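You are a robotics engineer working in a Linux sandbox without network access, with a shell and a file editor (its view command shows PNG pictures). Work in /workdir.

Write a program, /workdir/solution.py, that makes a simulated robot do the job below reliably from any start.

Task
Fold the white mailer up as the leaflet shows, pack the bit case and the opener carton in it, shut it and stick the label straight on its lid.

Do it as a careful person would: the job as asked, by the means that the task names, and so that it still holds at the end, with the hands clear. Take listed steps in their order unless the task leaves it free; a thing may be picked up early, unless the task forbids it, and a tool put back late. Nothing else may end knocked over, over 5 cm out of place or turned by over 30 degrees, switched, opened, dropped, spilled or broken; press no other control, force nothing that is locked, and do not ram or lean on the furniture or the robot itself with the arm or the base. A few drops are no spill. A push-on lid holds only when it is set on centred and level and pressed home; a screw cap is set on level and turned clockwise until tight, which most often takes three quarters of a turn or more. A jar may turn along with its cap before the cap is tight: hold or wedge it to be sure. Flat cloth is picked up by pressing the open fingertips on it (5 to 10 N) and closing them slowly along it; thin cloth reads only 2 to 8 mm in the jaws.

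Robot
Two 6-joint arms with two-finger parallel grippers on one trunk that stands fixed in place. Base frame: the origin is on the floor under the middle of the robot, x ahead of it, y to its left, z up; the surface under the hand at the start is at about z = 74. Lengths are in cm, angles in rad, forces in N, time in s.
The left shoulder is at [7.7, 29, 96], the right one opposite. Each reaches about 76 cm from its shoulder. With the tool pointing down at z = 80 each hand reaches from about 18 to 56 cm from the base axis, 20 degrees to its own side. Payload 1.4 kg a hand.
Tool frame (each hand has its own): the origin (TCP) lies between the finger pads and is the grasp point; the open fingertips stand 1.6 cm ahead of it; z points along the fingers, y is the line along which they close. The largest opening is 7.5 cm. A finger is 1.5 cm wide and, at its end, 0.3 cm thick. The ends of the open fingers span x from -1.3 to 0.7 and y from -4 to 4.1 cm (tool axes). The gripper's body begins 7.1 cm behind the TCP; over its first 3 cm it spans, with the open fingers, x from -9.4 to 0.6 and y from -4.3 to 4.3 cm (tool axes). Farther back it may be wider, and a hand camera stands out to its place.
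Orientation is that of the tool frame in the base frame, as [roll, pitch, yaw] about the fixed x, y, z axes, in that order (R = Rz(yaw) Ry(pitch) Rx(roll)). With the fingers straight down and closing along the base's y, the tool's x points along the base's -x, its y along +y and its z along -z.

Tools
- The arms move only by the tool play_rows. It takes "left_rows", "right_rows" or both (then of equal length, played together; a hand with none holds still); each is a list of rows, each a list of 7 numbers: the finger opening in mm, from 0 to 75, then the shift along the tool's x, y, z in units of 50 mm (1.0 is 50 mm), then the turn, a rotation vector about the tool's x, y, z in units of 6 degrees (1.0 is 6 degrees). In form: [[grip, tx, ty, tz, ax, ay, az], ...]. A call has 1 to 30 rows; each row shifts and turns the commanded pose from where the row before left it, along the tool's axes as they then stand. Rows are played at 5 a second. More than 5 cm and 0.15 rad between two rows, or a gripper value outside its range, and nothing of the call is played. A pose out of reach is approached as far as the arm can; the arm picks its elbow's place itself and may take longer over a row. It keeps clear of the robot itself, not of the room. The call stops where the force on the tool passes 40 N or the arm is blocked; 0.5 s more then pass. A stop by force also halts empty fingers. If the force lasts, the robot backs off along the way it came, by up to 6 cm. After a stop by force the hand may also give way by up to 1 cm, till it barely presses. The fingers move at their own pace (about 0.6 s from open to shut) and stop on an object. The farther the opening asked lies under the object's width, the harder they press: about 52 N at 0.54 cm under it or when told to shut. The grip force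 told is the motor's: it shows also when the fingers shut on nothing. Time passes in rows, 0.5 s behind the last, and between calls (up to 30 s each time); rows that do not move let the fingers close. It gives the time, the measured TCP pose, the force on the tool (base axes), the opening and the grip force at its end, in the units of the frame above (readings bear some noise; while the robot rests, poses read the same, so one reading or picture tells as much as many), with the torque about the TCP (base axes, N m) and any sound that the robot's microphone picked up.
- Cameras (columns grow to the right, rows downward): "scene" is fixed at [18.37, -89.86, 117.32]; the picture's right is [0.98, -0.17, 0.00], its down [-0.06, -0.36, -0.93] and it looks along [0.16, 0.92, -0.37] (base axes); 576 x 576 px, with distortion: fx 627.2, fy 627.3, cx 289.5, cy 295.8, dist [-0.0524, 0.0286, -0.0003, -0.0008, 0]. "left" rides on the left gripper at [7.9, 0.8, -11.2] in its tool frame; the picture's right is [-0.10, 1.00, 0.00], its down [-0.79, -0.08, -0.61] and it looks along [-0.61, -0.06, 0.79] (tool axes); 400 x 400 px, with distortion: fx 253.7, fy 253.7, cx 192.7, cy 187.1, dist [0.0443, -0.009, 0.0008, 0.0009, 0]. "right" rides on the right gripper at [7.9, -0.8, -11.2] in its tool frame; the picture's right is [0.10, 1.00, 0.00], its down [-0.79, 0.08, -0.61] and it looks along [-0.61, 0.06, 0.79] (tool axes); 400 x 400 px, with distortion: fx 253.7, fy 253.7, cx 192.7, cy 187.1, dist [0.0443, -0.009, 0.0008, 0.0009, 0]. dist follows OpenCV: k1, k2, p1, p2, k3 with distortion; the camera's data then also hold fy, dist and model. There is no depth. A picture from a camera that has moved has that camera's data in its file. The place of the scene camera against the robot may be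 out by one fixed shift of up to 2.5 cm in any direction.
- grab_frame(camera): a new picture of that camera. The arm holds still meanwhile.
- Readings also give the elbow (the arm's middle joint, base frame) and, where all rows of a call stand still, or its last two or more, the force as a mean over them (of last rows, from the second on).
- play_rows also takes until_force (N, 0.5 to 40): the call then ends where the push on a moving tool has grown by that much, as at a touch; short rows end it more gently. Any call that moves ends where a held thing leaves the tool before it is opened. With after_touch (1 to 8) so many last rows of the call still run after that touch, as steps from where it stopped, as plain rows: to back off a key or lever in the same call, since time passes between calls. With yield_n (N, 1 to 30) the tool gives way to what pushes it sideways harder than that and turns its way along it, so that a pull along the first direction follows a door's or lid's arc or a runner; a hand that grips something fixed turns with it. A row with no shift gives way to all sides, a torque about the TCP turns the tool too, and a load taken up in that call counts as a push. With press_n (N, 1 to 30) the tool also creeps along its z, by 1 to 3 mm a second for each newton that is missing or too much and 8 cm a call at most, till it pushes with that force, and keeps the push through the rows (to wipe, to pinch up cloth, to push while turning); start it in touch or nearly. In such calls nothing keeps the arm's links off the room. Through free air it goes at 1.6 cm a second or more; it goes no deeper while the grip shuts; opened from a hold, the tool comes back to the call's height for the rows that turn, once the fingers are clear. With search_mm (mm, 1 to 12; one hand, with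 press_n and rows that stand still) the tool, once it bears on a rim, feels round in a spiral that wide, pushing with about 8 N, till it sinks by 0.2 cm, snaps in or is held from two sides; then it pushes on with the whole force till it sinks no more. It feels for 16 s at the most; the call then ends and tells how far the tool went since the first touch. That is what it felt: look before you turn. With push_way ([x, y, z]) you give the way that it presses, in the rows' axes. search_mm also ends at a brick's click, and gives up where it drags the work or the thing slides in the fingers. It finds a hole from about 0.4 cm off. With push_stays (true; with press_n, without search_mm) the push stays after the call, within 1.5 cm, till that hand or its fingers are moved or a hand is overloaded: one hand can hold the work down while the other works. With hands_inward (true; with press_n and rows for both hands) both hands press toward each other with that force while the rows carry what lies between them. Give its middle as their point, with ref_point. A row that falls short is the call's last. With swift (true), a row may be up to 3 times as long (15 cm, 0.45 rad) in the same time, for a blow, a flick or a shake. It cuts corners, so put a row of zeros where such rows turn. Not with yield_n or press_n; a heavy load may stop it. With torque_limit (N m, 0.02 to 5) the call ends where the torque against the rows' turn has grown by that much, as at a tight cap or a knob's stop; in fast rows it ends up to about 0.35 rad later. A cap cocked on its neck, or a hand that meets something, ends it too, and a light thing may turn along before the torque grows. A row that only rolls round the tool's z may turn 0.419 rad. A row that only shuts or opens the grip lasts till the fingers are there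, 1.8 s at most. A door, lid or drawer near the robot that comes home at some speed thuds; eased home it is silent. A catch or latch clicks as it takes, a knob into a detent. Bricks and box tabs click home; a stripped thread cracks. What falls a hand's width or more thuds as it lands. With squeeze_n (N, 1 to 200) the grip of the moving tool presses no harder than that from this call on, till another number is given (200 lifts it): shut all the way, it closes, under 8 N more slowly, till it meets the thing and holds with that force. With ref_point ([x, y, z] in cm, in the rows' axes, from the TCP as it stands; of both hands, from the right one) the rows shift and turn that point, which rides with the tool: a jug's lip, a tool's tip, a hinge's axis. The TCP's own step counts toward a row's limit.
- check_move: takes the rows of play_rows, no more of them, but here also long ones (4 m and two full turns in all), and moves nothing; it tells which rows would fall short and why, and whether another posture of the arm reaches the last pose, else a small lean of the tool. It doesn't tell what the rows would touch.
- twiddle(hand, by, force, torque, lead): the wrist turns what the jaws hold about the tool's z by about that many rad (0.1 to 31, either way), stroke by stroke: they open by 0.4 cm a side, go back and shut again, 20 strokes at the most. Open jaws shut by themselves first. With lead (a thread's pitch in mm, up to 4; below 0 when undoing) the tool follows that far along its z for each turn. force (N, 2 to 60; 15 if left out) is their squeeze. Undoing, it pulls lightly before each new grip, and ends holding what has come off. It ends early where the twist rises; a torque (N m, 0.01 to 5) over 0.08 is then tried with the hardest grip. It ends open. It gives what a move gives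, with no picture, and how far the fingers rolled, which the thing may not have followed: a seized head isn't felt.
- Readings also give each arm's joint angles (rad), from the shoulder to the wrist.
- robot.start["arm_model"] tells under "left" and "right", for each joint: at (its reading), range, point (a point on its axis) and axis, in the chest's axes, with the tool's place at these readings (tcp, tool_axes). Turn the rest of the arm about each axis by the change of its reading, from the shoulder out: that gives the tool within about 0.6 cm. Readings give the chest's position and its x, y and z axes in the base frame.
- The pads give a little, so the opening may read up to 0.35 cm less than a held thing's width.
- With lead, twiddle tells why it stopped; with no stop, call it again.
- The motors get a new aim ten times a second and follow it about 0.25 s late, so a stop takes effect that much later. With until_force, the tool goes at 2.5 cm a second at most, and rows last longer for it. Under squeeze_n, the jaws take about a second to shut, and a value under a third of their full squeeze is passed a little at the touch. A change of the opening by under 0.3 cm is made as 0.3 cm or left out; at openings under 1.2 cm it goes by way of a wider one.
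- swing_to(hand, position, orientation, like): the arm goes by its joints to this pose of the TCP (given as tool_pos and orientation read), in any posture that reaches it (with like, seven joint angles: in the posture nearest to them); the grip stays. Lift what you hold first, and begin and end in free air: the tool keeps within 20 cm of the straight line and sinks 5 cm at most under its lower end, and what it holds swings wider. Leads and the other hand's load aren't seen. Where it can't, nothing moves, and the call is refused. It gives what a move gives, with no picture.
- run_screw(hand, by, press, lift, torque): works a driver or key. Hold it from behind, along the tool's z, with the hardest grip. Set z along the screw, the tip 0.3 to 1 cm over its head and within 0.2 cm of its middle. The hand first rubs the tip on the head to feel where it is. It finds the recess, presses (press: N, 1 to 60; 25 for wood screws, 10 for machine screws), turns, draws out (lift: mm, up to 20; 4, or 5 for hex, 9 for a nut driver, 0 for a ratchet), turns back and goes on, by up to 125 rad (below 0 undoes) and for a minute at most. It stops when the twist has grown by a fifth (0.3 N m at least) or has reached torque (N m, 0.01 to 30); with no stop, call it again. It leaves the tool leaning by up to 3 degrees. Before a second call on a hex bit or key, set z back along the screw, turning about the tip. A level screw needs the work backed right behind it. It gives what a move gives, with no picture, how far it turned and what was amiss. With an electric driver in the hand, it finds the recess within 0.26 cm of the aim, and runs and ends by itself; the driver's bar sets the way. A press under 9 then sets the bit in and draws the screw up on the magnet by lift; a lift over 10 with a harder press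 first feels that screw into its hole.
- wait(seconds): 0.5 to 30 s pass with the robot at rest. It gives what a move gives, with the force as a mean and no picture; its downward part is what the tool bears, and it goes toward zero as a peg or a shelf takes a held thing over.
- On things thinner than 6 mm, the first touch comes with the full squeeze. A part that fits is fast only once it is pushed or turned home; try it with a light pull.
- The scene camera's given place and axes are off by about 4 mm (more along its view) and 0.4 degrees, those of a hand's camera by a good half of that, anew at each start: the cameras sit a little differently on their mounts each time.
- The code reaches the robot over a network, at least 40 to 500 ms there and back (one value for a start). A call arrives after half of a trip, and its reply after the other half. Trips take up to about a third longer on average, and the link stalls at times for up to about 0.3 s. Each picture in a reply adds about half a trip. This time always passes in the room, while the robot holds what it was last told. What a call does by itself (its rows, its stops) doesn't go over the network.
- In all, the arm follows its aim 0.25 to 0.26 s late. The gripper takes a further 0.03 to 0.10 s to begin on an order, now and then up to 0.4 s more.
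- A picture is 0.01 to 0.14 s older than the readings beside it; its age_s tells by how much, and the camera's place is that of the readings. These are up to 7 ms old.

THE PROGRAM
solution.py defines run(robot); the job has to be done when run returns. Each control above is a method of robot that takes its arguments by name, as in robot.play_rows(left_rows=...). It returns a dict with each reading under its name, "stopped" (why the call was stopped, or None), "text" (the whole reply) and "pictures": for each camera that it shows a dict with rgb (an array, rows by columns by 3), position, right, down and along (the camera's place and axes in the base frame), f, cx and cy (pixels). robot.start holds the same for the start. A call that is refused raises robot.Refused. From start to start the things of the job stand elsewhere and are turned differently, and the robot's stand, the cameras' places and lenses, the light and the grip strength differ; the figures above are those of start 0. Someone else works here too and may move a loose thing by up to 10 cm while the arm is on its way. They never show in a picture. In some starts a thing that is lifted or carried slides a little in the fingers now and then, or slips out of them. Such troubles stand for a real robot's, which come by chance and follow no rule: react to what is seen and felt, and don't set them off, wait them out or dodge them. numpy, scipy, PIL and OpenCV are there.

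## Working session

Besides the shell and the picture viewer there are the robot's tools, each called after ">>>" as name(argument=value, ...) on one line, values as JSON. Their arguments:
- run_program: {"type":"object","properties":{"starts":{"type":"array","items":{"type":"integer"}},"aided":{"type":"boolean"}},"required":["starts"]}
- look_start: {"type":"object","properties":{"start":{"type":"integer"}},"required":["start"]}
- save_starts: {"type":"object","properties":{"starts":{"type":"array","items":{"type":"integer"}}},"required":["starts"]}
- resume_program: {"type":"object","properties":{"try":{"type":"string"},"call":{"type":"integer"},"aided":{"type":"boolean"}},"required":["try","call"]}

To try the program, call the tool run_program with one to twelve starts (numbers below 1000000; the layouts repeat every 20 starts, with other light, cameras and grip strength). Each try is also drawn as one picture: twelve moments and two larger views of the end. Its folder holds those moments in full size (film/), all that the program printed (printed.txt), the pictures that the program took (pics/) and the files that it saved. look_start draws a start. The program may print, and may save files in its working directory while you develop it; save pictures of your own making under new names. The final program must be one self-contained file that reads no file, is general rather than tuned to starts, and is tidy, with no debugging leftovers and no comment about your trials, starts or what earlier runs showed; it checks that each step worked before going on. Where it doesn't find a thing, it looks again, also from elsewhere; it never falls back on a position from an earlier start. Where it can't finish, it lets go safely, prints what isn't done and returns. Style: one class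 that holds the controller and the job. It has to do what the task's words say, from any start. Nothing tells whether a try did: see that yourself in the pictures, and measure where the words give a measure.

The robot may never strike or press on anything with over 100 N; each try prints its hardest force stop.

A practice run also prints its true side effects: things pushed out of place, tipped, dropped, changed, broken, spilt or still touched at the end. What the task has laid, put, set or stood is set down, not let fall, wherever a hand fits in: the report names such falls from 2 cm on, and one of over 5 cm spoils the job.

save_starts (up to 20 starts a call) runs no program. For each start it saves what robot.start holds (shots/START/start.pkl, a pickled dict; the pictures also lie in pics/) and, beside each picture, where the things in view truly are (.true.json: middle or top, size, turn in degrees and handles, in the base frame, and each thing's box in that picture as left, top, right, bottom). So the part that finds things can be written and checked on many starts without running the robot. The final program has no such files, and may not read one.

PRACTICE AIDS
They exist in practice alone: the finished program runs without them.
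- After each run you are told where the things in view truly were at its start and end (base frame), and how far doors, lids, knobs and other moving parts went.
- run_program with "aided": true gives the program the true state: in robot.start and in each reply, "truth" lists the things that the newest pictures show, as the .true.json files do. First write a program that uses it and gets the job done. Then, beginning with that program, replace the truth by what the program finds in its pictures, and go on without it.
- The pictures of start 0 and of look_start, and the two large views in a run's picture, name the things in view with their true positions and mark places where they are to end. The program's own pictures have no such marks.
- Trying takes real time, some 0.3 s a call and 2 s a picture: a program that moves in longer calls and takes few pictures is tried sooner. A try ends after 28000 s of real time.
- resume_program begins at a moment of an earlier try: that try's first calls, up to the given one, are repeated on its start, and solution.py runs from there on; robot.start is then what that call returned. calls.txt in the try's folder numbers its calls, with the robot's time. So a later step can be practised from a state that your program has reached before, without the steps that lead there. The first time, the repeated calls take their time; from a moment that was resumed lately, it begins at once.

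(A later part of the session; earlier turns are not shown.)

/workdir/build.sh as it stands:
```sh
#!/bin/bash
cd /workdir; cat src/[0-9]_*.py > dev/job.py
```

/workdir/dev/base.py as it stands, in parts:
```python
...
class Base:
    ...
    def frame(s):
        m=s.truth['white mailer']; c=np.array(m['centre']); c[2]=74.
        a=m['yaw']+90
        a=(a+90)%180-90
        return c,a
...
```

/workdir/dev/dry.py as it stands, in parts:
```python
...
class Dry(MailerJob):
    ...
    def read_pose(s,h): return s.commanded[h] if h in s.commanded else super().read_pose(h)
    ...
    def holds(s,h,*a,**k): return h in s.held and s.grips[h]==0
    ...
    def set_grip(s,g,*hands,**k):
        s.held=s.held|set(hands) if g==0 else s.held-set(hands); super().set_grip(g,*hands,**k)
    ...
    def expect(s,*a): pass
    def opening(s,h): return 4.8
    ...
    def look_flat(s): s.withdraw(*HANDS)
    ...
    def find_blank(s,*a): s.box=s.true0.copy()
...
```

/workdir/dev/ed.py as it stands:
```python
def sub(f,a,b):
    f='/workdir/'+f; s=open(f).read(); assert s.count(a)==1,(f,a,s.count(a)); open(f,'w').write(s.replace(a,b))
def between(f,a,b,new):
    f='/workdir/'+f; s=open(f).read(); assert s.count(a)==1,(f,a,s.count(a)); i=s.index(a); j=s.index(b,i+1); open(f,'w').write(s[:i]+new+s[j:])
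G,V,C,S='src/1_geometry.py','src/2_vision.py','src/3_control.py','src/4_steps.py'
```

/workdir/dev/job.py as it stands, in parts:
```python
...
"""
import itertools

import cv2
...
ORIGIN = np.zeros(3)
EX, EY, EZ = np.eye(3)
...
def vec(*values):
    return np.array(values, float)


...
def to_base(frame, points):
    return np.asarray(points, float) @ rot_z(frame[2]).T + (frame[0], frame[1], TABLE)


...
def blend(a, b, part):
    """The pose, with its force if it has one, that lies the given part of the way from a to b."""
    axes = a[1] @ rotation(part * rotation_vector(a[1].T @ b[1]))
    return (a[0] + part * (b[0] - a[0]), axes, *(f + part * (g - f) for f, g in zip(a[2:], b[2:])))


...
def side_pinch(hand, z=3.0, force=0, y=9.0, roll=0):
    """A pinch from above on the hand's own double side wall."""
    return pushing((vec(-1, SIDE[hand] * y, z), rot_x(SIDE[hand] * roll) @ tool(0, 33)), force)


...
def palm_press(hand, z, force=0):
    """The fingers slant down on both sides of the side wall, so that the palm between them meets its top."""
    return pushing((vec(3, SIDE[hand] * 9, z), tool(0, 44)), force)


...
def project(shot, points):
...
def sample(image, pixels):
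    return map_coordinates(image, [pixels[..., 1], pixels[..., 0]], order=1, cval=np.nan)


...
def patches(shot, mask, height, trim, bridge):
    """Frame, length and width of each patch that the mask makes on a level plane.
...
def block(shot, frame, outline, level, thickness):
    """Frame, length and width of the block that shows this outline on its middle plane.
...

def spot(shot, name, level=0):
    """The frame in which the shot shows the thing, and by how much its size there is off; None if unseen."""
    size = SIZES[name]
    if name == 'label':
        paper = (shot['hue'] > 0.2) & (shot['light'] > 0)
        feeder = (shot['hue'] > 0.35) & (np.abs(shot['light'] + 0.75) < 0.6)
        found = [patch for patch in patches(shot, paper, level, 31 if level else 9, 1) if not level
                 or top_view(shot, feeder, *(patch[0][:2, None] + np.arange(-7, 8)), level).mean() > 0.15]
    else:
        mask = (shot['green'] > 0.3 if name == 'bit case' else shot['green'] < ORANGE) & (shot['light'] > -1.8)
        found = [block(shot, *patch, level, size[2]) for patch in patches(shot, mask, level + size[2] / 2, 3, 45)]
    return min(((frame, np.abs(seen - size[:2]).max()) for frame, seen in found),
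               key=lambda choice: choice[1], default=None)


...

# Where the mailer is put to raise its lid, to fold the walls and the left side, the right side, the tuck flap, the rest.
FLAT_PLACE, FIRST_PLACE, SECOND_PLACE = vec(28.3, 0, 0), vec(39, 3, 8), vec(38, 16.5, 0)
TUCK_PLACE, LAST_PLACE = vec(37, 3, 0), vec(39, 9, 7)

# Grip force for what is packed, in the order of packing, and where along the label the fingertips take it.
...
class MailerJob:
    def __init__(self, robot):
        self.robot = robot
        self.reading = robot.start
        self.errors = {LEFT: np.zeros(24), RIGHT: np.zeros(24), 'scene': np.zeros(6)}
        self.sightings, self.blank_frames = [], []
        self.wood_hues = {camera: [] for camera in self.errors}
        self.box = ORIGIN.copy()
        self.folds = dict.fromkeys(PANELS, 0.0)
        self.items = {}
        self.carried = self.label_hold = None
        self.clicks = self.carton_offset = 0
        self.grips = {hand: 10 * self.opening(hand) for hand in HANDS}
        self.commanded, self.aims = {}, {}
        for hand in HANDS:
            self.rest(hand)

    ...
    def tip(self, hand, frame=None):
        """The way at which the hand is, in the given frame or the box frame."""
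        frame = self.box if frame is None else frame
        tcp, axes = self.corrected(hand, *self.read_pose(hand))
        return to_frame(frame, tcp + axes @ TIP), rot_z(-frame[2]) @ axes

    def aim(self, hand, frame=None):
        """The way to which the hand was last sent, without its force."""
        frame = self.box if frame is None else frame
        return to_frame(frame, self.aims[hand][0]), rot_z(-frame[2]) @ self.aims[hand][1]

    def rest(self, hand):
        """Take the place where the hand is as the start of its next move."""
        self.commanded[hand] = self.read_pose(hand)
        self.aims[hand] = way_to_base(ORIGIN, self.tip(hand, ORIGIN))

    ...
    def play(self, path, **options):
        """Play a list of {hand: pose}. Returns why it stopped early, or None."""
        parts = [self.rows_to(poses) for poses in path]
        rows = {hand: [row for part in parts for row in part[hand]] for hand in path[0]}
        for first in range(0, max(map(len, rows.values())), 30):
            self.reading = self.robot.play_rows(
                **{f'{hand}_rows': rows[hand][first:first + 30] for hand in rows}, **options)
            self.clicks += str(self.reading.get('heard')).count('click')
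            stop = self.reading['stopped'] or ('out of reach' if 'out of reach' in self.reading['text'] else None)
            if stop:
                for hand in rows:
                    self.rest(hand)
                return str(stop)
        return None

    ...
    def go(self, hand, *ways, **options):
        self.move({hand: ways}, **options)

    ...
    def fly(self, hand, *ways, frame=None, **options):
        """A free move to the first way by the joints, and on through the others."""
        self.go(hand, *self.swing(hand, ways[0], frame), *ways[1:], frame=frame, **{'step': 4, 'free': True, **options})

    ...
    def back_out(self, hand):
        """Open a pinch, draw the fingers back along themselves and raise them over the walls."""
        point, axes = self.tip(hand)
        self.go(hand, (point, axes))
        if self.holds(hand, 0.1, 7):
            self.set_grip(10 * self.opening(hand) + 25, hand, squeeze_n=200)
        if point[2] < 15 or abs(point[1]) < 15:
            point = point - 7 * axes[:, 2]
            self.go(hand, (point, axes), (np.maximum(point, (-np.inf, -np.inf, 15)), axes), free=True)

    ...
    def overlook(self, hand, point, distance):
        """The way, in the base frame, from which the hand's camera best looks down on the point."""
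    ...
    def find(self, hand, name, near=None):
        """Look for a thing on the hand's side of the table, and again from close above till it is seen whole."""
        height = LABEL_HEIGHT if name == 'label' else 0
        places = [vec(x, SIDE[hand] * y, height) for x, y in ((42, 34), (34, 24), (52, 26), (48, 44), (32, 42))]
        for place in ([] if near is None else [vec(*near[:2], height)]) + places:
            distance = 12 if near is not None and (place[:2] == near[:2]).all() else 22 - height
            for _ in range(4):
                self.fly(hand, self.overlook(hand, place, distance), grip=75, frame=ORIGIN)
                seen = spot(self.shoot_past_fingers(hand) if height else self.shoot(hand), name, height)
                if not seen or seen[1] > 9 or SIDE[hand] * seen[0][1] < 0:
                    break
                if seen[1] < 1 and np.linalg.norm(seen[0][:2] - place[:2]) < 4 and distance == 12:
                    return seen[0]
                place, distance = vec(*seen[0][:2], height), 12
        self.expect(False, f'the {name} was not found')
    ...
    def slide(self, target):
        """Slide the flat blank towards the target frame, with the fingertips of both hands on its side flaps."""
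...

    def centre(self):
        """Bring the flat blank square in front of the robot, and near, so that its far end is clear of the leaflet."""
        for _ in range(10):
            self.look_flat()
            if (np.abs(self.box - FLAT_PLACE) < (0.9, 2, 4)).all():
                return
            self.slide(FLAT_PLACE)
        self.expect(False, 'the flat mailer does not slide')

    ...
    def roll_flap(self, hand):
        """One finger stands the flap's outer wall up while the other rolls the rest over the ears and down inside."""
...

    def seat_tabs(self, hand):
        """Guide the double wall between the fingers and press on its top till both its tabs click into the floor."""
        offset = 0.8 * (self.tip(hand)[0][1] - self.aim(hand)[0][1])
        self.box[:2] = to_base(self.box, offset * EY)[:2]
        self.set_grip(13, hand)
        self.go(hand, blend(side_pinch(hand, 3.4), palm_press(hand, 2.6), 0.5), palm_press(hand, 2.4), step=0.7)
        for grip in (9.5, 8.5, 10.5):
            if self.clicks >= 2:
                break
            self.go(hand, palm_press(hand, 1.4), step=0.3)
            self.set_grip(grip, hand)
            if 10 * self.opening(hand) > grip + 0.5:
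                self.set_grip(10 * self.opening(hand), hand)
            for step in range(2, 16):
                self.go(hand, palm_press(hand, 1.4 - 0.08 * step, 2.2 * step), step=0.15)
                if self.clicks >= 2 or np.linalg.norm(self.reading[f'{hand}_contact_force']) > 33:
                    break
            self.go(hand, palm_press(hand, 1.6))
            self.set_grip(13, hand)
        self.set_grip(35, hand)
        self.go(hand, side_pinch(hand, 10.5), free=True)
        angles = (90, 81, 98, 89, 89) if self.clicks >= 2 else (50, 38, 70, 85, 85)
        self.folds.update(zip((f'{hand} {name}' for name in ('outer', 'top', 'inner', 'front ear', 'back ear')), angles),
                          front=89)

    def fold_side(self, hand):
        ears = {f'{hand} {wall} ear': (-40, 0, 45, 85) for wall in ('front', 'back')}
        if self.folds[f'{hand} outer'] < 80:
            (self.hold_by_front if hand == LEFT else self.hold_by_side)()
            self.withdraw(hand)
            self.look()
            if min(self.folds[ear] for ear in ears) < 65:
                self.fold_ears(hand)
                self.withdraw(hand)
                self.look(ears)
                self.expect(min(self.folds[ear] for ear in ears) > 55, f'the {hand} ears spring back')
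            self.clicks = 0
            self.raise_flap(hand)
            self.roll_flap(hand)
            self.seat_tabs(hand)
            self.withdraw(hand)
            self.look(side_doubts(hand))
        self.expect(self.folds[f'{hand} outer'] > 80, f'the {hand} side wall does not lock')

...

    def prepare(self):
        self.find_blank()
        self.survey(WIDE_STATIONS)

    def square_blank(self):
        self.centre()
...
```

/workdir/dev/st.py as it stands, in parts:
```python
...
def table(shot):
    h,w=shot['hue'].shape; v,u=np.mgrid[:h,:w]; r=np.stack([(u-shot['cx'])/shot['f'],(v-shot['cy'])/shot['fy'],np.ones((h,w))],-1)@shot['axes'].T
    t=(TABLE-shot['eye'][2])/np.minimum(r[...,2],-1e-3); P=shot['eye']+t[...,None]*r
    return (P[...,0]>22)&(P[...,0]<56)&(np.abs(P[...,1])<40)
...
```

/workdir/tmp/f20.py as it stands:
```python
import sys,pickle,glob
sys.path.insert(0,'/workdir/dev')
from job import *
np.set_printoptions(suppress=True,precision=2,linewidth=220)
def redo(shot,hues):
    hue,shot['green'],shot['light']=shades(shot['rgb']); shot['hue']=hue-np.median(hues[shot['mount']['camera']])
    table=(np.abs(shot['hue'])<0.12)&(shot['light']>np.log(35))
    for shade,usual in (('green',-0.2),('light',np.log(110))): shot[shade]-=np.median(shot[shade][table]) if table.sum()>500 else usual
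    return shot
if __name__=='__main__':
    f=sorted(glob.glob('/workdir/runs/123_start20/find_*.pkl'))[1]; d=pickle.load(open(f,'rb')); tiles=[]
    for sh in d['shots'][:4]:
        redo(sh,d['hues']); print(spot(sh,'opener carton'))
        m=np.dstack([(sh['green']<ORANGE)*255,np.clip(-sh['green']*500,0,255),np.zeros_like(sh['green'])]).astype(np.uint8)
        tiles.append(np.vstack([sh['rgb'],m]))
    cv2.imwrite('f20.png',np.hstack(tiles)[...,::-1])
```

```bash
cd /workdir && rm -rf src_c19 && cp -r src src_c19 && cd dev && python3 - <<'E'
from ed import *
sub(C,"""            if stop:
                for hand in rows:
                    self.rest(hand)
                return str(stop)
""","""            if self.reading['stopped']:
                self.commanded = {hand: self.read_pose(hand) for hand in HANDS}
            if stop:
                for hand in rows:
                    self.rest(hand)
                return str(stop)
""")
sub(C,"""        \"\"\"Play a list of {hand: pose}. Returns why it stopped early, or None.\"\"\"""",
"""        \"\"\"Play a list of {hand: pose}. Returns why it stopped early, or None; a stop relaxes both arms.\"\"\"""")
sub(C,"        if self.holds(hand, 0.1, 7):\n","        if 0.1 < self.opening(hand) < 5:\n")
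sub(C,"""# Where the mailer is put to raise its lid, to fold the walls and the left side, the right side, the tuck flap, the rest.
FLAT_PLACE, FIRST_PLACE, SECOND_PLACE = vec(28.3, 0, 0), vec(39, 3, 8), vec(38, 16.5, 0)
TUCK_PLACE, LAST_PLACE = vec(37, 3, 0), vec(39, 9, 7)
""","""# Where the mailer is put for the walls and the left side, for the right side, for the tuck flap and for the rest.
FIRST_PLACE, SECOND_PLACE, TUCK_PLACE, LAST_PLACE = vec(39, 3, 8), vec(38, 16.5, 0), vec(37, 3, 0), vec(39, 9, 7)
""")
sub(C,"        self.box = ORIGIN.copy()\n","        self.box, self.flat_place = ORIGIN.copy(), None\n")
between(S,"    def centre(self):","        self.expect(False, 'the flat mailer does not slide')",'''    def centre(self):
        """Bring the flat blank square in front of the robot."""
        for _ in range(10):
            self.look_flat()
            if (np.abs(self.box - self.flat_place) < (0.9, 2, 4)).all():
                return
            self.slide(self.flat_place)
''')
sub(S,"""    def prepare(self):
        self.find_blank()
""","""    def prepare(self):
        \"\"\"Find the blank and choose its place: nearer, clear of the leaflet, but with its floor still on the table.\"\"\"
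        self.find_blank()
        self.flat_place = vec(np.clip(self.box[0] - 6, 28.3, 35.5), 0, 0)
""")
between(S,"    def seat_tabs(self, hand):","    def fold_side(self, hand):",'''    def guide_wall(self, hand):
        """Close the fingers to just the double wall's thickness, which puts its tabs over their slots."""
        for grip in (9.5, 9.5, 9.2, 9.8, 9.5):
            self.set_grip(13, hand)
            self.go(hand, palm_press(hand, 1.4), step=0.3)
            self.set_grip(grip, hand)
            if self.opening(hand) < 0.975 and self.reading[f'{hand}_finger_force'] < 12:
                return

    def seat_tabs(self, hand):
        """Guide the double wall between the fingers and press on its top till both its tabs click into the floor."""
        offset = 0.8 * (self.tip(hand)[0][1] - self.aim(hand)[0][1])
        self.box[:2] = to_base(self.box, offset * EY)[:2]
        self.set_grip(13, hand)
        self.go(hand, blend(side_pinch(hand, 3.4), palm_press(hand, 2.6), 0.5), palm_press(hand, 2.4), step=0.7)
        for _ in range(4):
            if self.clicks >= 2:
                break
            self.guide_wall(hand)
            with contextlib.suppress(RuntimeError):
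                for step in range(2, 16):
                    self.go(hand, palm_press(hand, 1.4 - 0.08 * step, 2.2 * step), step=0.15)
                    if self.clicks >= 2 or np.linalg.norm(self.reading[f'{hand}_contact_force']) > 33:
                        break
            self.go(hand, palm_press(hand, 1.6))
        self.set_grip(13, hand)
        self.set_grip(35, hand)
        self.go(hand, side_pinch(hand, 10.5), free=True)
        if self.clicks >= 2:
            self.note_side(hand, 90, 81, 98, 89, 89)

    def note_side(self, hand, *angles):
        names = (f'{hand} {name}' for name in ('outer', 'top', 'inner', 'front ear', 'back ear'))
        self.folds.update(zip(names, angles), front=89)

    def side_locked(self, hand):
        return min(self.folds[f'{hand} outer'], self.folds[f'{hand} inner']) > 80

''')
sub(S,"        if self.folds[f'{hand} outer'] < 80:\n","        if not self.side_locked(hand):\n")
sub(S,"""            self.roll_flap(hand)
            self.seat_tabs(hand)
""","""            self.note_side(hand, 50, 38, 70, 85, 85)
            self.roll_flap(hand)
            self.seat_tabs(hand)
""")
sub(S,"self.expect(self.folds[f'{hand} outer'] > 80, f'the {hand} side wall does not lock')","self.expect(self.side_locked(hand), f'the {hand} side wall does not lock')")
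sub(G,"import itertools\n","import contextlib\nimport itertools\n")
sub(V,'''def spot(shot, name, level=0):''','''def past_glare(shot, frame, seen, length, height):
    """Frame, length and width of a block with the end put back that glare has washed out, if any."""
    missing = length - seen[0]
    beyond = list(itertools.product(seen[0] / 2 + missing * vec(0.2, 0.5, 0.8), (-1, 0, 1), [height]))
    ends = to_base(frame, [beyond, np.multiply(beyond, (-1, 1, 1))])
    light = np.median(sample(shot['light'], project(shot, ends)), axis=1)
    if 0.7 < missing < 6 and light.min() > -0.9 and light.max() > max(0.2, light.min() + 0.2):
        middle = to_base(frame, np.sign(light[0] - light[1]) * missing / 2 * EX)
        return vec(*middle[:2], frame[2]), vec(length - 0.15 * missing, seen[1])
    return frame, seen


def spot(shot, name, level=0):''')
sub(V,"""        found = [block(shot, *patch, level, size[2]) for patch in patches(shot, mask, level + size[2] / 2, 3, 45)]
""","""        found = [past_glare(shot, *block(shot, *patch, level, size[2]), size[0], level + size[2])
                 for patch in patches(shot, mask, level + size[2] / 2, 3, 45)]
""")
sub(C,"""            for _ in range(4):
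                self.fly(hand, self.overlook(hand, place, distance), grip=75, frame=ORIGIN)
""","""            for aside in (0, 0, 0, -4, 4):
                self.fly(hand, self.overlook(hand, place + (0, aside, 0), distance), grip=75, frame=ORIGIN)
""")
E
cd /workdir && ./build.sh && grep -n FLAT_PLACE dev/*.py | head; cd tmp && python3 f20.py; cat ../dev/dry.py
```

```text
(array([38.29, 27.84, 87.34]), np.float64(0.3082434736898243))
(array([38.1 , 27.81, 87.36]), np.float64(0.449837897236808))
(array([38.1 , 27.9 , 87.06]), np.float64(0.5785408493524873))
(array([38.13, 27.9 , 87.51]), np.float64(0.6347490112031284))
"""dry run: reach and clearance of every row over the 20 layouts"""
import sys; sys.path.insert(0,'/workdir/dev')
import numpy as np, pickle, job, collections
from job import *
import plan
from lay import truth
np.set_printoptions(suppress=True,precision=1,linewidth=200)
EASEL=[((57.5,17),(61.4,-24)),((57.9,15),(62.5,-27)),((69.6,12),(61.4,-28.6)),((72.5,16),(70.4,-28)),((62.9,40),(65,-2.5)),((56.8,17),(69,-23.6)),((68.6,21),(78.6,-19)),((67.5,13),(68,-29)),((59,3),(64.6,-39)),((66,1.4),(69.6,-41)),((62.5,19),(60,-24)),((67,29),(76,-12)),((75,41),(72.5,-1)),((60,13),(63.6,-30)),((59.3,14),(60,-28.6)),((74.6,11),(70,-31)),((61,16),(65.7,-27.5)),((64,21),(60,-22)),((60,16),(64.3,-26)),((75,16),(68,-27))]
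EDGE=[49.5,59,51.5,63,69,60,60,51.5,51,56,57,70,75,46,60,61,58,60,54,51]
def hull(h,p,R,g): return plan.Hand(h,p+R@TIP-TABLE*EZ,R,int(round(g/15)*15),(0,0,0))
def boxdist(P,frame,half,top):
    Q=(P-[frame[0],frame[1],0])@rot_z(frame[2]); return np.maximum(np.maximum(np.abs(Q[:,0])-half[0],np.abs(Q[:,1])-half[1]),Q[:,2]-top).min()
class Dry(MailerJob):
    def __init__(s,n,every=2):
        st=pickle.load(open(f'/workdir/shots/{n}/start.pkl','rb')); s.T=T=truth(n); s.n=n; s.every=every
        class Rb: start=st
        super().__init__(Rb); m=T['white mailer']; s.true0=vec(*m['centre'][:2],wrap(m['yaw']+90,180))
        s.real={k:vec(*T[k]['centre'][:2],T[k]['yaw']) for k in ITEMS}; l=T['label']; s.lab=vec(*l['centre'][:2],l['yaw']+90)
        s.feeder=vec(*to_base(s.lab,(4.3,0,0))[:2],s.lab[2]); s.worst={}; s.stage=''; s.rows=collections.Counter(); s.calls=0; s.poses=[]; s.busy=None; s.hulls={}; s.time=0
    def read_pose(s,h): return s.commanded[h] if h in s.commanded else super().read_pose(h)
    def note(s,kind,v,info):
        k=(s.stage,kind)
        if v<s.worst.get(k,(99,))[0]: s.worst[k]=(round(float(v),1),s.n,info)
    def play(s,path,**o):
        s.held=frozenset(h for h in s.held if s.grips[h]==0 or s.stage in('back','front')); s.calls+=1; s.time+=0.8
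        import inspect; ln,fn=[(f.lineno,f.function) for f in inspect.stack(0)[1:9] if f.function not in('move','go','both','fly','press','set_grip','pinch','withdraw','carry')][0]
        for i,poses in enumerate(path):
            n=len(list(s.rows_to(poses).values())[0]); s.rows[s.stage]+=n; s.time+=0.2*n
            for h,(p,R) in poses.items():
                q,m=inverse(h,p,R); j=np.argmin(np.minimum(q-JOINT_RANGE[:,0],JOINT_RANGE[:,1]-q)); s.note('reach',np.degrees(m),f'{h[0]}{ln}:{i}/{len(path)}j{j+1}')
                if i==len(path)-1: s.poses.append((s.stage,h,p,R))
            if i%s.every and i!=len(path)-1: continue
            for h in HANDS:
                if h in poses or h not in s.hulls: s.hulls[h]=hull(h,*s.commanded[h],s.grips[h])
            for h in poses:
                a=s.hulls[h]; P=np.vstack(a.P); tag=f'{h[0]}{ln}:{i}/{len(path)}'; W=np.vstack(a.P[:13])
                s.note('plate',np.maximum(W[:,0]-16,W[:,2]-12.5).min()+0.8,tag); s.note('table',np.vstack(a.P[6:])[:,2].min(),tag)
                if h==LEFT:
                    pts=forward(h,inverse(h,*s.commanded[h])[0])[2]; ymax=max(pts[2:5,1].max()+4,P[:,1].max()); s.note('wall',EDGE[s.n]+3-ymax,tag); pass
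                if s.stage!='peel' or h==LEFT: s.note('feeder',boxdist(P,s.feeder,(6.7,6),7.5),tag)
                else: s.note('feeder',boxdist(np.vstack(a.P[6:]),s.feeder,(6,6),7.5),tag)
                A,B=np.array(EASEL[s.n],float); t=(B-A)/np.linalg.norm(B-A); u=(P[:,:2]-A)@t; d=(P[:,:2]-A)@[t[1],-t[0]]+0.3*P[:,2]
                s.note('easel',np.maximum(np.maximum(d,np.maximum(-u,u-np.linalg.norm(B-A))),P[:,2]-30).min(),tag)
                if s.swung and s.boxcheck and s.stage not in('prepare','clear','square'):
                    T,S=placed_panels(dict(s.folds,x=s.box[0],y=s.box[1],yaw=s.box[2])); X=np.einsum('nij,nj->ni',T[RIM_PANEL],RIM_POINTS)+S[RIM_PANEL]-TABLE*EZ
                    dd=a.dist(X[X[:,2]>0.4] if (X[:,2]>0.4).any() else X[:1]-99); s.note(f'box{h[0]}{ln}',dd[0],tag+dd[1])
                if s.carried and h==LEFT and s.stage!='clear':
                    nm,ax,_=s.carried; p,R=s.commanded[h]; C=(SIZES[nm]*list(itertools.product(np.linspace(-.5,.5,7),(-.5,.5),(0,1)))-0.7*EZ)@ax@R.T+p+R@TIP-TABLE*EZ; Q=to_frame(s.box,C+TABLE*EZ)
                    d=np.maximum(np.abs(np.maximum(np.abs(Q[:,0])-5.4,np.abs(Q[:,1])-9)),Q[:,2]-6.5).min(); s.note('load',d,tag)
                for k,f in s.real.items():
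                    if k!=s.busy and not(fn=='pick' and k==s.last): s.note('item',boxdist(P,f,SIZES[k]/2,1.9),tag)
            P=np.vstack(s.hulls[RIGHT].P); Q=np.vstack(s.hulls[LEFT].P)
            if P[:,1].max()>Q[:,1].min()-3: s.note('hands',s.hulls[LEFT].dist(P[P[:,1]>Q[:,1].min()-3])[0],f'{ln}:{i}/{len(path)}')
        s.swung=False
    swung=False; boxcheck=len(sys.argv)>3
    def swing(s,*a,**k): s.swung=True; return super().swing(*a,**k)
    def holds(s,h,*a,**k): return h in s.held and s.grips[h]==0
    held=frozenset()
    def set_grip(s,g,*hands,**k):
        s.held=s.held|set(hands) if g==0 else s.held-set(hands); super().set_grip(g,*hands,**k)
    def raise_lid(s): s.held=s.held|{LEFT}; super().raise_lid()
    def raise_front_wall(s): s.held=s.held|{RIGHT}; super().raise_front_wall()
    def expect(s,*a): pass
    def opening(s,h): return 4.8
    def wait(s,t): s.time+=t
    def look(s,*a,**k): pass
    def look_flat(s): s.withdraw(*HANDS)
    def develop(s,*a): pass
    def find_blank(s,*a): s.box=s.true0.copy()
    def survey(s,stations):
        frame = vec(np.clip(s.box[0], 32, 36), np.clip(s.box[1], -8, 8), 0)
        for st in stations: s.both(lambda hand: s.swing(hand, sided(hand, *st), frame),grip=75, step=4, free=True, frame=frame)
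    def shoot(s,c): return s
    def shoot_past_fingers(s,c): return s
    def item_frame(s,name,near,level=0): s.last=name; return near.copy()
    def pick(s,name,*a):
        s.busy=None; return super().pick(name,*a)
    def pinch(s,h,what,*a,**k):
        if what[4:] in ITEMS: s.busy=what[4:]
        super().pinch(h,what,*a,**k)
    def set_down(s,frame,level):
        name=s.carried[0]; super().set_down(frame,level); s.busy=None; s.packed=frame
        if level: s.real.pop(name)
        else: s.real[name]=frame.copy()
def _spot(s,name,*a): s.last=name; return (s.lab if name=='label' else s.real[name] if name in s.real else s.packed).copy(),0
job.spot=_spot; job.seen_from=lambda s,*a: s; job.sample=lambda *a: np.zeros(3); job.project=lambda *a: 0; job.top_view=lambda *a: np.zeros((9,9),np.float32); Dry.__getitem__=lambda s,k: 0
LIMIT=dict(wall=4,reach=10,plate=1.5,table=1,feeder=2,easel=2,item=1,hands=1.5)
def run(starts,upto=None,cls=Dry,every=2,quiet=False):
    W=collections.defaultdict(list)
    for n in starts:
        d=cls(n,every)
        for name,(_,f,_) in zip('prepare clear square back front left right tuck case carton wings shut peel label'.split(),d.steps()):
            d.stage=name; f()
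            if name==upto: break
        for k,v in d.worst.items(): W[k].append(v)
    if not quiet:
        print('time',round(d.time),'calls',d.calls,dict(d.rows))
        for k,v in W.items():
            bad=sorted(x for x in v if x[0]<LIMIT.get(k[1],1.5))
            if bad: print(k,len(bad),*[f'{a}@{b}[{c}]' for a,b,c in bad[:5]])
    return d,W
if __name__=='__main__':
    run(eval(sys.argv[1]),sys.argv[2] if len(sys.argv)>2 else None)
```

```bash
cd /workdir && ./build.sh && wc dev/job.py && cat solution.py && cat dev/dbg.py && ls runs | tail -5
```

```text
 1906 11793 97266 dev/job.py
import sys; sys.path.insert(0,'/workdir/dev')
from dbg import run_stages
def run(robot): run_stages(robot)
"""development harness: logging, checkpoints, truth for look()"""
import sys,os,re,pickle,inspect,builtins,traceback,time,copy
sys.path.insert(0,'/workdir/dev')
import job
from job import *
np.set_printoptions(suppress=True,precision=1,linewidth=220)
NAME={'front':'front wall','back':'back wall','lid':'lid','tuck':'tuck flap'}
for h in HANDS: NAME.update({f'{h} {a}':f'{h} {b}' for a,b in (('front ear','front ear'),('back ear','back ear'),('wing','lid wing'),('outer','outer wall'),('top','wall top'),('inner','inner wall'))})
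SHORT={k:k.replace('left ','L').replace('right ','R').replace('front ear','fe').replace('back ear','be') for k in NAME}
KEYS='prepare clear square back front left right tuck case carton wings shut peel label'.split()
PLUMB={'expect','look','dump','carry','find','survey','shoot_past_fingers','move','go','both','fly','press','set_grip','pinch','withdraw','play','g','<lambda>','log_call','clamp','wait','shoot','<dictcomp>','<listcomp>'}
_log=open('log.txt','w')
def log(*a): builtins.print(*a,file=_log,flush=True)
class Count:
    def __init__(s,r): s._r=r; s.n=0; s.start=r.start; s.Refused=r.Refused; s.truth={}; s.fresh=set(); s.upd(r.start); s.clock=0
    def upd(s,r):
        s.clock=r.get('clock',0) or getattr(s,'clock',0); s.fresh=set()
        for t in r.get('truth') or []: k=t['name'].replace('white mailer ',''); s.truth[k]=t; s.fresh.add(k)
    def __getattr__(s,k):
        f=getattr(s._r,k)
        def g(**kw):
            s.n+=1; r=f(**kw); s.upd(r); return r
        return g
def true_frame(T):
    m=T['white mailer']; yaw=wrap(m['yaw']+90,180); est=[(yaw,1/0.3)]
    return vec(*m['centre'][:2],yaw)
class Dbg(MailerJob):
    use_truth=True
    def __init__(s,robot):
        super().__init__(Count(robot)); s.anchor=None; s.trace=[]; s.stage=''; s.nlook=0; s.shots=[]; s.last={}
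    @property
    def aided(s): return bool(s.robot.truth)
    def true_box(s):
        T=s.robot.truth; f=true_frame(T); ys=[f[2]]; w=[1.]
        for k in ('front wall','back wall','left outer wall','right outer wall'):
            if k in s.robot.fresh:
                a=T[k]['axis']; ys.append(f[2]+wrap(np.degrees(np.arctan2(a[1],a[0]))-f[2],90)); w.append(1.)
        f[2]=np.average(ys,weights=w); return f
    def mine(s,f):
        if s.anchor is None: return f
        t,m=s.anchor; return vec(*to_base(m,to_frame(t,(f[0],f[1],TABLE)))[:2],f[2]+m[2]-t[2])
    def true_state(s):
        T=s.robot.truth; st={k:T[v]['now'] for k,v in NAME.items() if v in T}; st.update(zip(('x','y','yaw'),s.mine(s.true_box()))); return st
    def where(s):
        for f in inspect.stack(0)[1:]:
            if f.function not in PLUMB and f.function!='where': return f'{f.function}:{f.lineno}'
    def report(s):
        if not s.aided: return ''
        st=s.true_state(); b=frame_of(st); out=[f"{SHORT[k]}{'' if NAME[k] in s.robot.fresh else '?'} {st[k]:.0f}" for k in NAME if k in st and abs(st[k]-s.last.get(k,0))>1.5]
        for k in NAME:
            if k in st and abs(st[k]-s.last.get(k,0))>1.5: s.last[k]=st[k]
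        d=np.r_[to_frame(s.box,(b[0],b[1],TABLE))[:2],b[2]-s.box[2]]; tilt=s.robot.truth['white mailer']['tilt']
        for k in ITEMS:
            if k in s.robot.fresh and s.anchor is not None and s.stage in('case','carton','wings','shut'):
                v=s.robot.truth[k]; p=np.r_[to_frame(b,to_base(s.anchor[1],to_frame(s.anchor[0],v['centre']))),wrap(v['yaw']+s.anchor[1][2]-s.anchor[0][2]-b[2]-90,180)]
                if abs(p[1])<6 and np.abs((p-s.last.get(k,99))*(1,1,1,.1)).max()>0.25: out.append(f'{k[0]}{p}'); s.last[k]=p
        if np.abs((d-s.last.get('box',ORIGIN))*(1,1,0.2)).max()>0.15 or tilt: out.append(f'box{d}'+(f't{tilt}' if tilt else '')); s.last['box']=d
        return '| '+' '.join(out) if out else ''
    def log_call(s,hands,stop=None):
        r=s.reading; t=f"{s.robot.n} [{r['clock']:.0f}] {s.where()}"
        for h in hands:
            p,R=s.tip(h); a=s.aim(h); t+=f" {h[0].upper()}{p} e{p-a[0]} F{(rot_z(-s.box[2])@r[h+'_contact_force']).round().astype(int)} o{r[h+'_opening']}"
        odd=[l[:130] for l in r['text'].split('\n') if not l.startswith(('left_','right_','chest','clock','stops so far','truth')) and 'joints allow' not in l and 'changed by as much' not in l and l.strip()]
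        log(re.sub(r'\[ +','[',re.sub(r'  +',' ',t)),s.report(),*(['!!',stop] if stop else []),*odd)
        s.trace.append(dict(n=s.robot.n,stage=s.stage,where=s.where(),box=s.box.copy(),tips={h:s.tip(h,ORIGIN) for h in HANDS},open={h:s.opening(h) for h in HANDS},state=s.true_state() if s.aided else None,
            things={k:s.robot.truth[k] for k in SIZES if k in s.robot.fresh},reading={k:v for k,v in r.items() if k not in('pictures','truth','text')}))
    def play(s,path,**o):
        stop=super().play(path,**o); s.log_call(list(path[0]),stop); return stop
    def wait(s,t): super().wait(t); s.log_call([])
    def shoot(s,c):
        shot=super().shoot(c); s.shots.append(shot); s.fresh_truth=getattr(s,'fresh_truth',set())|s.robot.fresh; return shot
    def dump(s,tag,**kw):
        slim=[{k:v for k,v in x.items() if k not in('hue','green','light')} for x in s.shots]; s.shots=[]; s.nlook+=1
        pickle.dump(dict(shots=slim,stage=s.stage,where=s.where(),hues=s.wood_hues,errors=s.errors,truth=s.true_state() if s.aided else None,fresh=s.fresh_truth,things={k:s.robot.truth.get(k) for k in SIZES},anchor=s.anchor,
            tips={h:s.tip(h,ORIGIN) for h in HANDS},open={h:s.opening(h) for h in HANDS},**kw),open(f'{tag}_{s.robot.n:03d}.pkl','wb')); s.fresh_truth=set()
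    def survey(s,stations):
        s.shots=[]; cal=job.calibrate
        def spy(*a):
            out=cal(*a); log('misfits',[m['camera'][0] for m,*_ in a[0]],out[2]); return out
        job.calibrate=spy
        try: super().survey(stations)
        finally: job.calibrate=cal; s.dump('survey',box=s.box.copy())
        if s.aided: s.anchor=(s.true_box(),s.box.copy()); log('anchor',s.anchor)
        for h in HANDS: log(h,np.degrees(s.errors[h][:6]),s.errors[h][6:]/ERROR_SPREAD[6:])
    def find(s,hand,name,near=None):
        s.shots=[]
        try:
            f=super().find(hand,name,near)
            if s.aided and name in s.robot.truth:
                t=s.robot.truth[name]; g=s.mine(vec(*t['centre'][:2],t['yaw']+90*(name=='label'))); log('found',name,f,'error',(f-g)[:2].round(2).tolist(),round(wrap(f[2]-g[2],180),1),'pictures',len(s.shots))
            return f
        finally: s.dump('find',name=name)
    def look(s,doubts=None):
        s.shots=[]; prior=dict(s.folds,x=s.box[0],y=s.box[1],yaw=s.box[2]); fe,mo=job.fit_edges,job.match_outline; q=[]
        def spy(*a):
            out=fe(*a); q.append(f'{(np.abs(out[2])<0.7).sum()}/{len(out[2])}'); return out
        def spy2(*a):
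            out=mo(*a); q.append(f'w{out[1]:.2f}'); return out
        job.fit_edges,job.match_outline=spy,spy2
        try: super().look(doubts)
        finally:
            job.fit_edges,job.match_outline=fe,mo; s.dump('look',prior=prior,doubts=doubts,result=dict(s.folds,x=s.box[0],y=s.box[1],yaw=s.box[2]))
            t=f"{s.robot.n} LOOK {s.where()} {s.box} "+' '.join(f'{SHORT[k]}{v:.0f}' for k,v in s.folds.items() if k in SHORT and abs(v-prior[k])>2.5)+' '+' '.join(q)+(f' off{s.carton_offset:.1f}' if getattr(s,'carton_offset',0) else '')
            if s.aided:
                st=s.true_state(); t+=f' ERR {s.box-frame_of(st)} '+' '.join(f'{SHORT[k]}{s.folds[k]-st[k]:+.0f}' for k in NAME if k in st and abs(s.folds[k]-st[k])>3.5)
            log(re.sub(r'\[ +','[',re.sub(r'  +',' ',t)))
    def attempt(s,name,*actions):
        def wrapped(a):
            def f():
                try: a()
                except (RuntimeError,s.robot.Refused) as e:
                    log('!!!! FAIL',name,e,[f'{x.name}:{x.lineno}' for x in traceback.extract_tb(e.__traceback__)[1:] if x.name not in PLUMB]); pickle.dump(s.trace,open('trace.pkl','wb'))
                    s.shots=[]; s.shoot('scene'); s.dump('fail'); raise
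            return f
        return super().attempt(name,*map(wrapped,actions))
    def steps(s): return [x for x,k in zip(super().steps(),KEYS) if k in s.todo]
    def complete(s,name,*a):
        s.stage=KEYS[[x[0] for x in MailerJob.steps(s)].index(name)]; s.save(s.stage); return super().complete(name,*a)
    def measure_hold(s,hold):
        s.shots=[]; out=super().measure_hold(hold); n=len(s.shots); s.dump('hold'); t=s.robot.truth.get('label'); p,R=s.tip(RIGHT,ORIGIN); F=R@label_axes(0,hold[2]).T
        log('HOLD',hold,out,'pictures',n,*(['true skew',round(np.degrees(np.arctan2(F[1,0],F[0,0]))+hold[2]-(t['yaw']+90),1),t['centre'],t['tilt'],p] if t else [])); return out
    def stick_label(s):
        try: super().stick_label()
        finally:
            s.dump('done')
            if s.aided: t=s.robot.truth['label']; b=s.true_box(); log('LABEL',to_frame(b,t['centre']),round(wrap(t['yaw']+90-b[2],180),1),t['tilt'])
    def look_flat(s):
        super().look_flat(); s.shots=[]; log('FLAT',s.box,s.report())
    def save(s,name):
        d={k:v for k,v in s.__dict__.items() if k not in('robot','trace','shots','reading')}
        pickle.dump((d,s.robot.n,s.robot.truth),open(f'ck_{name}.pkl','wb')); pickle.dump(s.trace,open('trace.pkl','wb')); log('==',name,'call',s.robot.n)
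    def load(s,run,name):
        d,s.robot.n,s.robot.truth=pickle.load(open(f'/workdir/runs/{run}/ck_{name}.pkl','rb')); s.robot.upd(s.robot.start); s.__dict__.update(d); s.fresh_truth=set()
def run_stages(robot,resume=None,upto='label',cls=Dbg,begin=None,**attrs):
    j=cls(robot); first=0
    if resume: j.load(*resume); first=KEYS.index(begin or resume[1])
    j.__dict__.update(attrs); j.todo=KEYS[first:KEYS.index(upto)+1]
    try: j.run(); j.save('end')
    except Exception as e:
        log(traceback.format_exc()[-900:]); print('CRASH',j.stage,repr(e)); pickle.dump(j.trace,open('trace.pkl','wb'))

class Watch(Dbg):
    """keeps the truth fresh with scene pictures in the named methods"""
    watch=('swing_lid',)
    def play(s,path,**o):
        stop=MailerJob.play(s,path,**o)
        if s.where().split(':')[0] in s.watch: r=s.reading; s.robot.grab_frame(camera='scene'); s.reading=r
        s.log_call(list(path[0]),stop); return stop
123_start25
123_start26
123_start27
123_start28
123_start29
```

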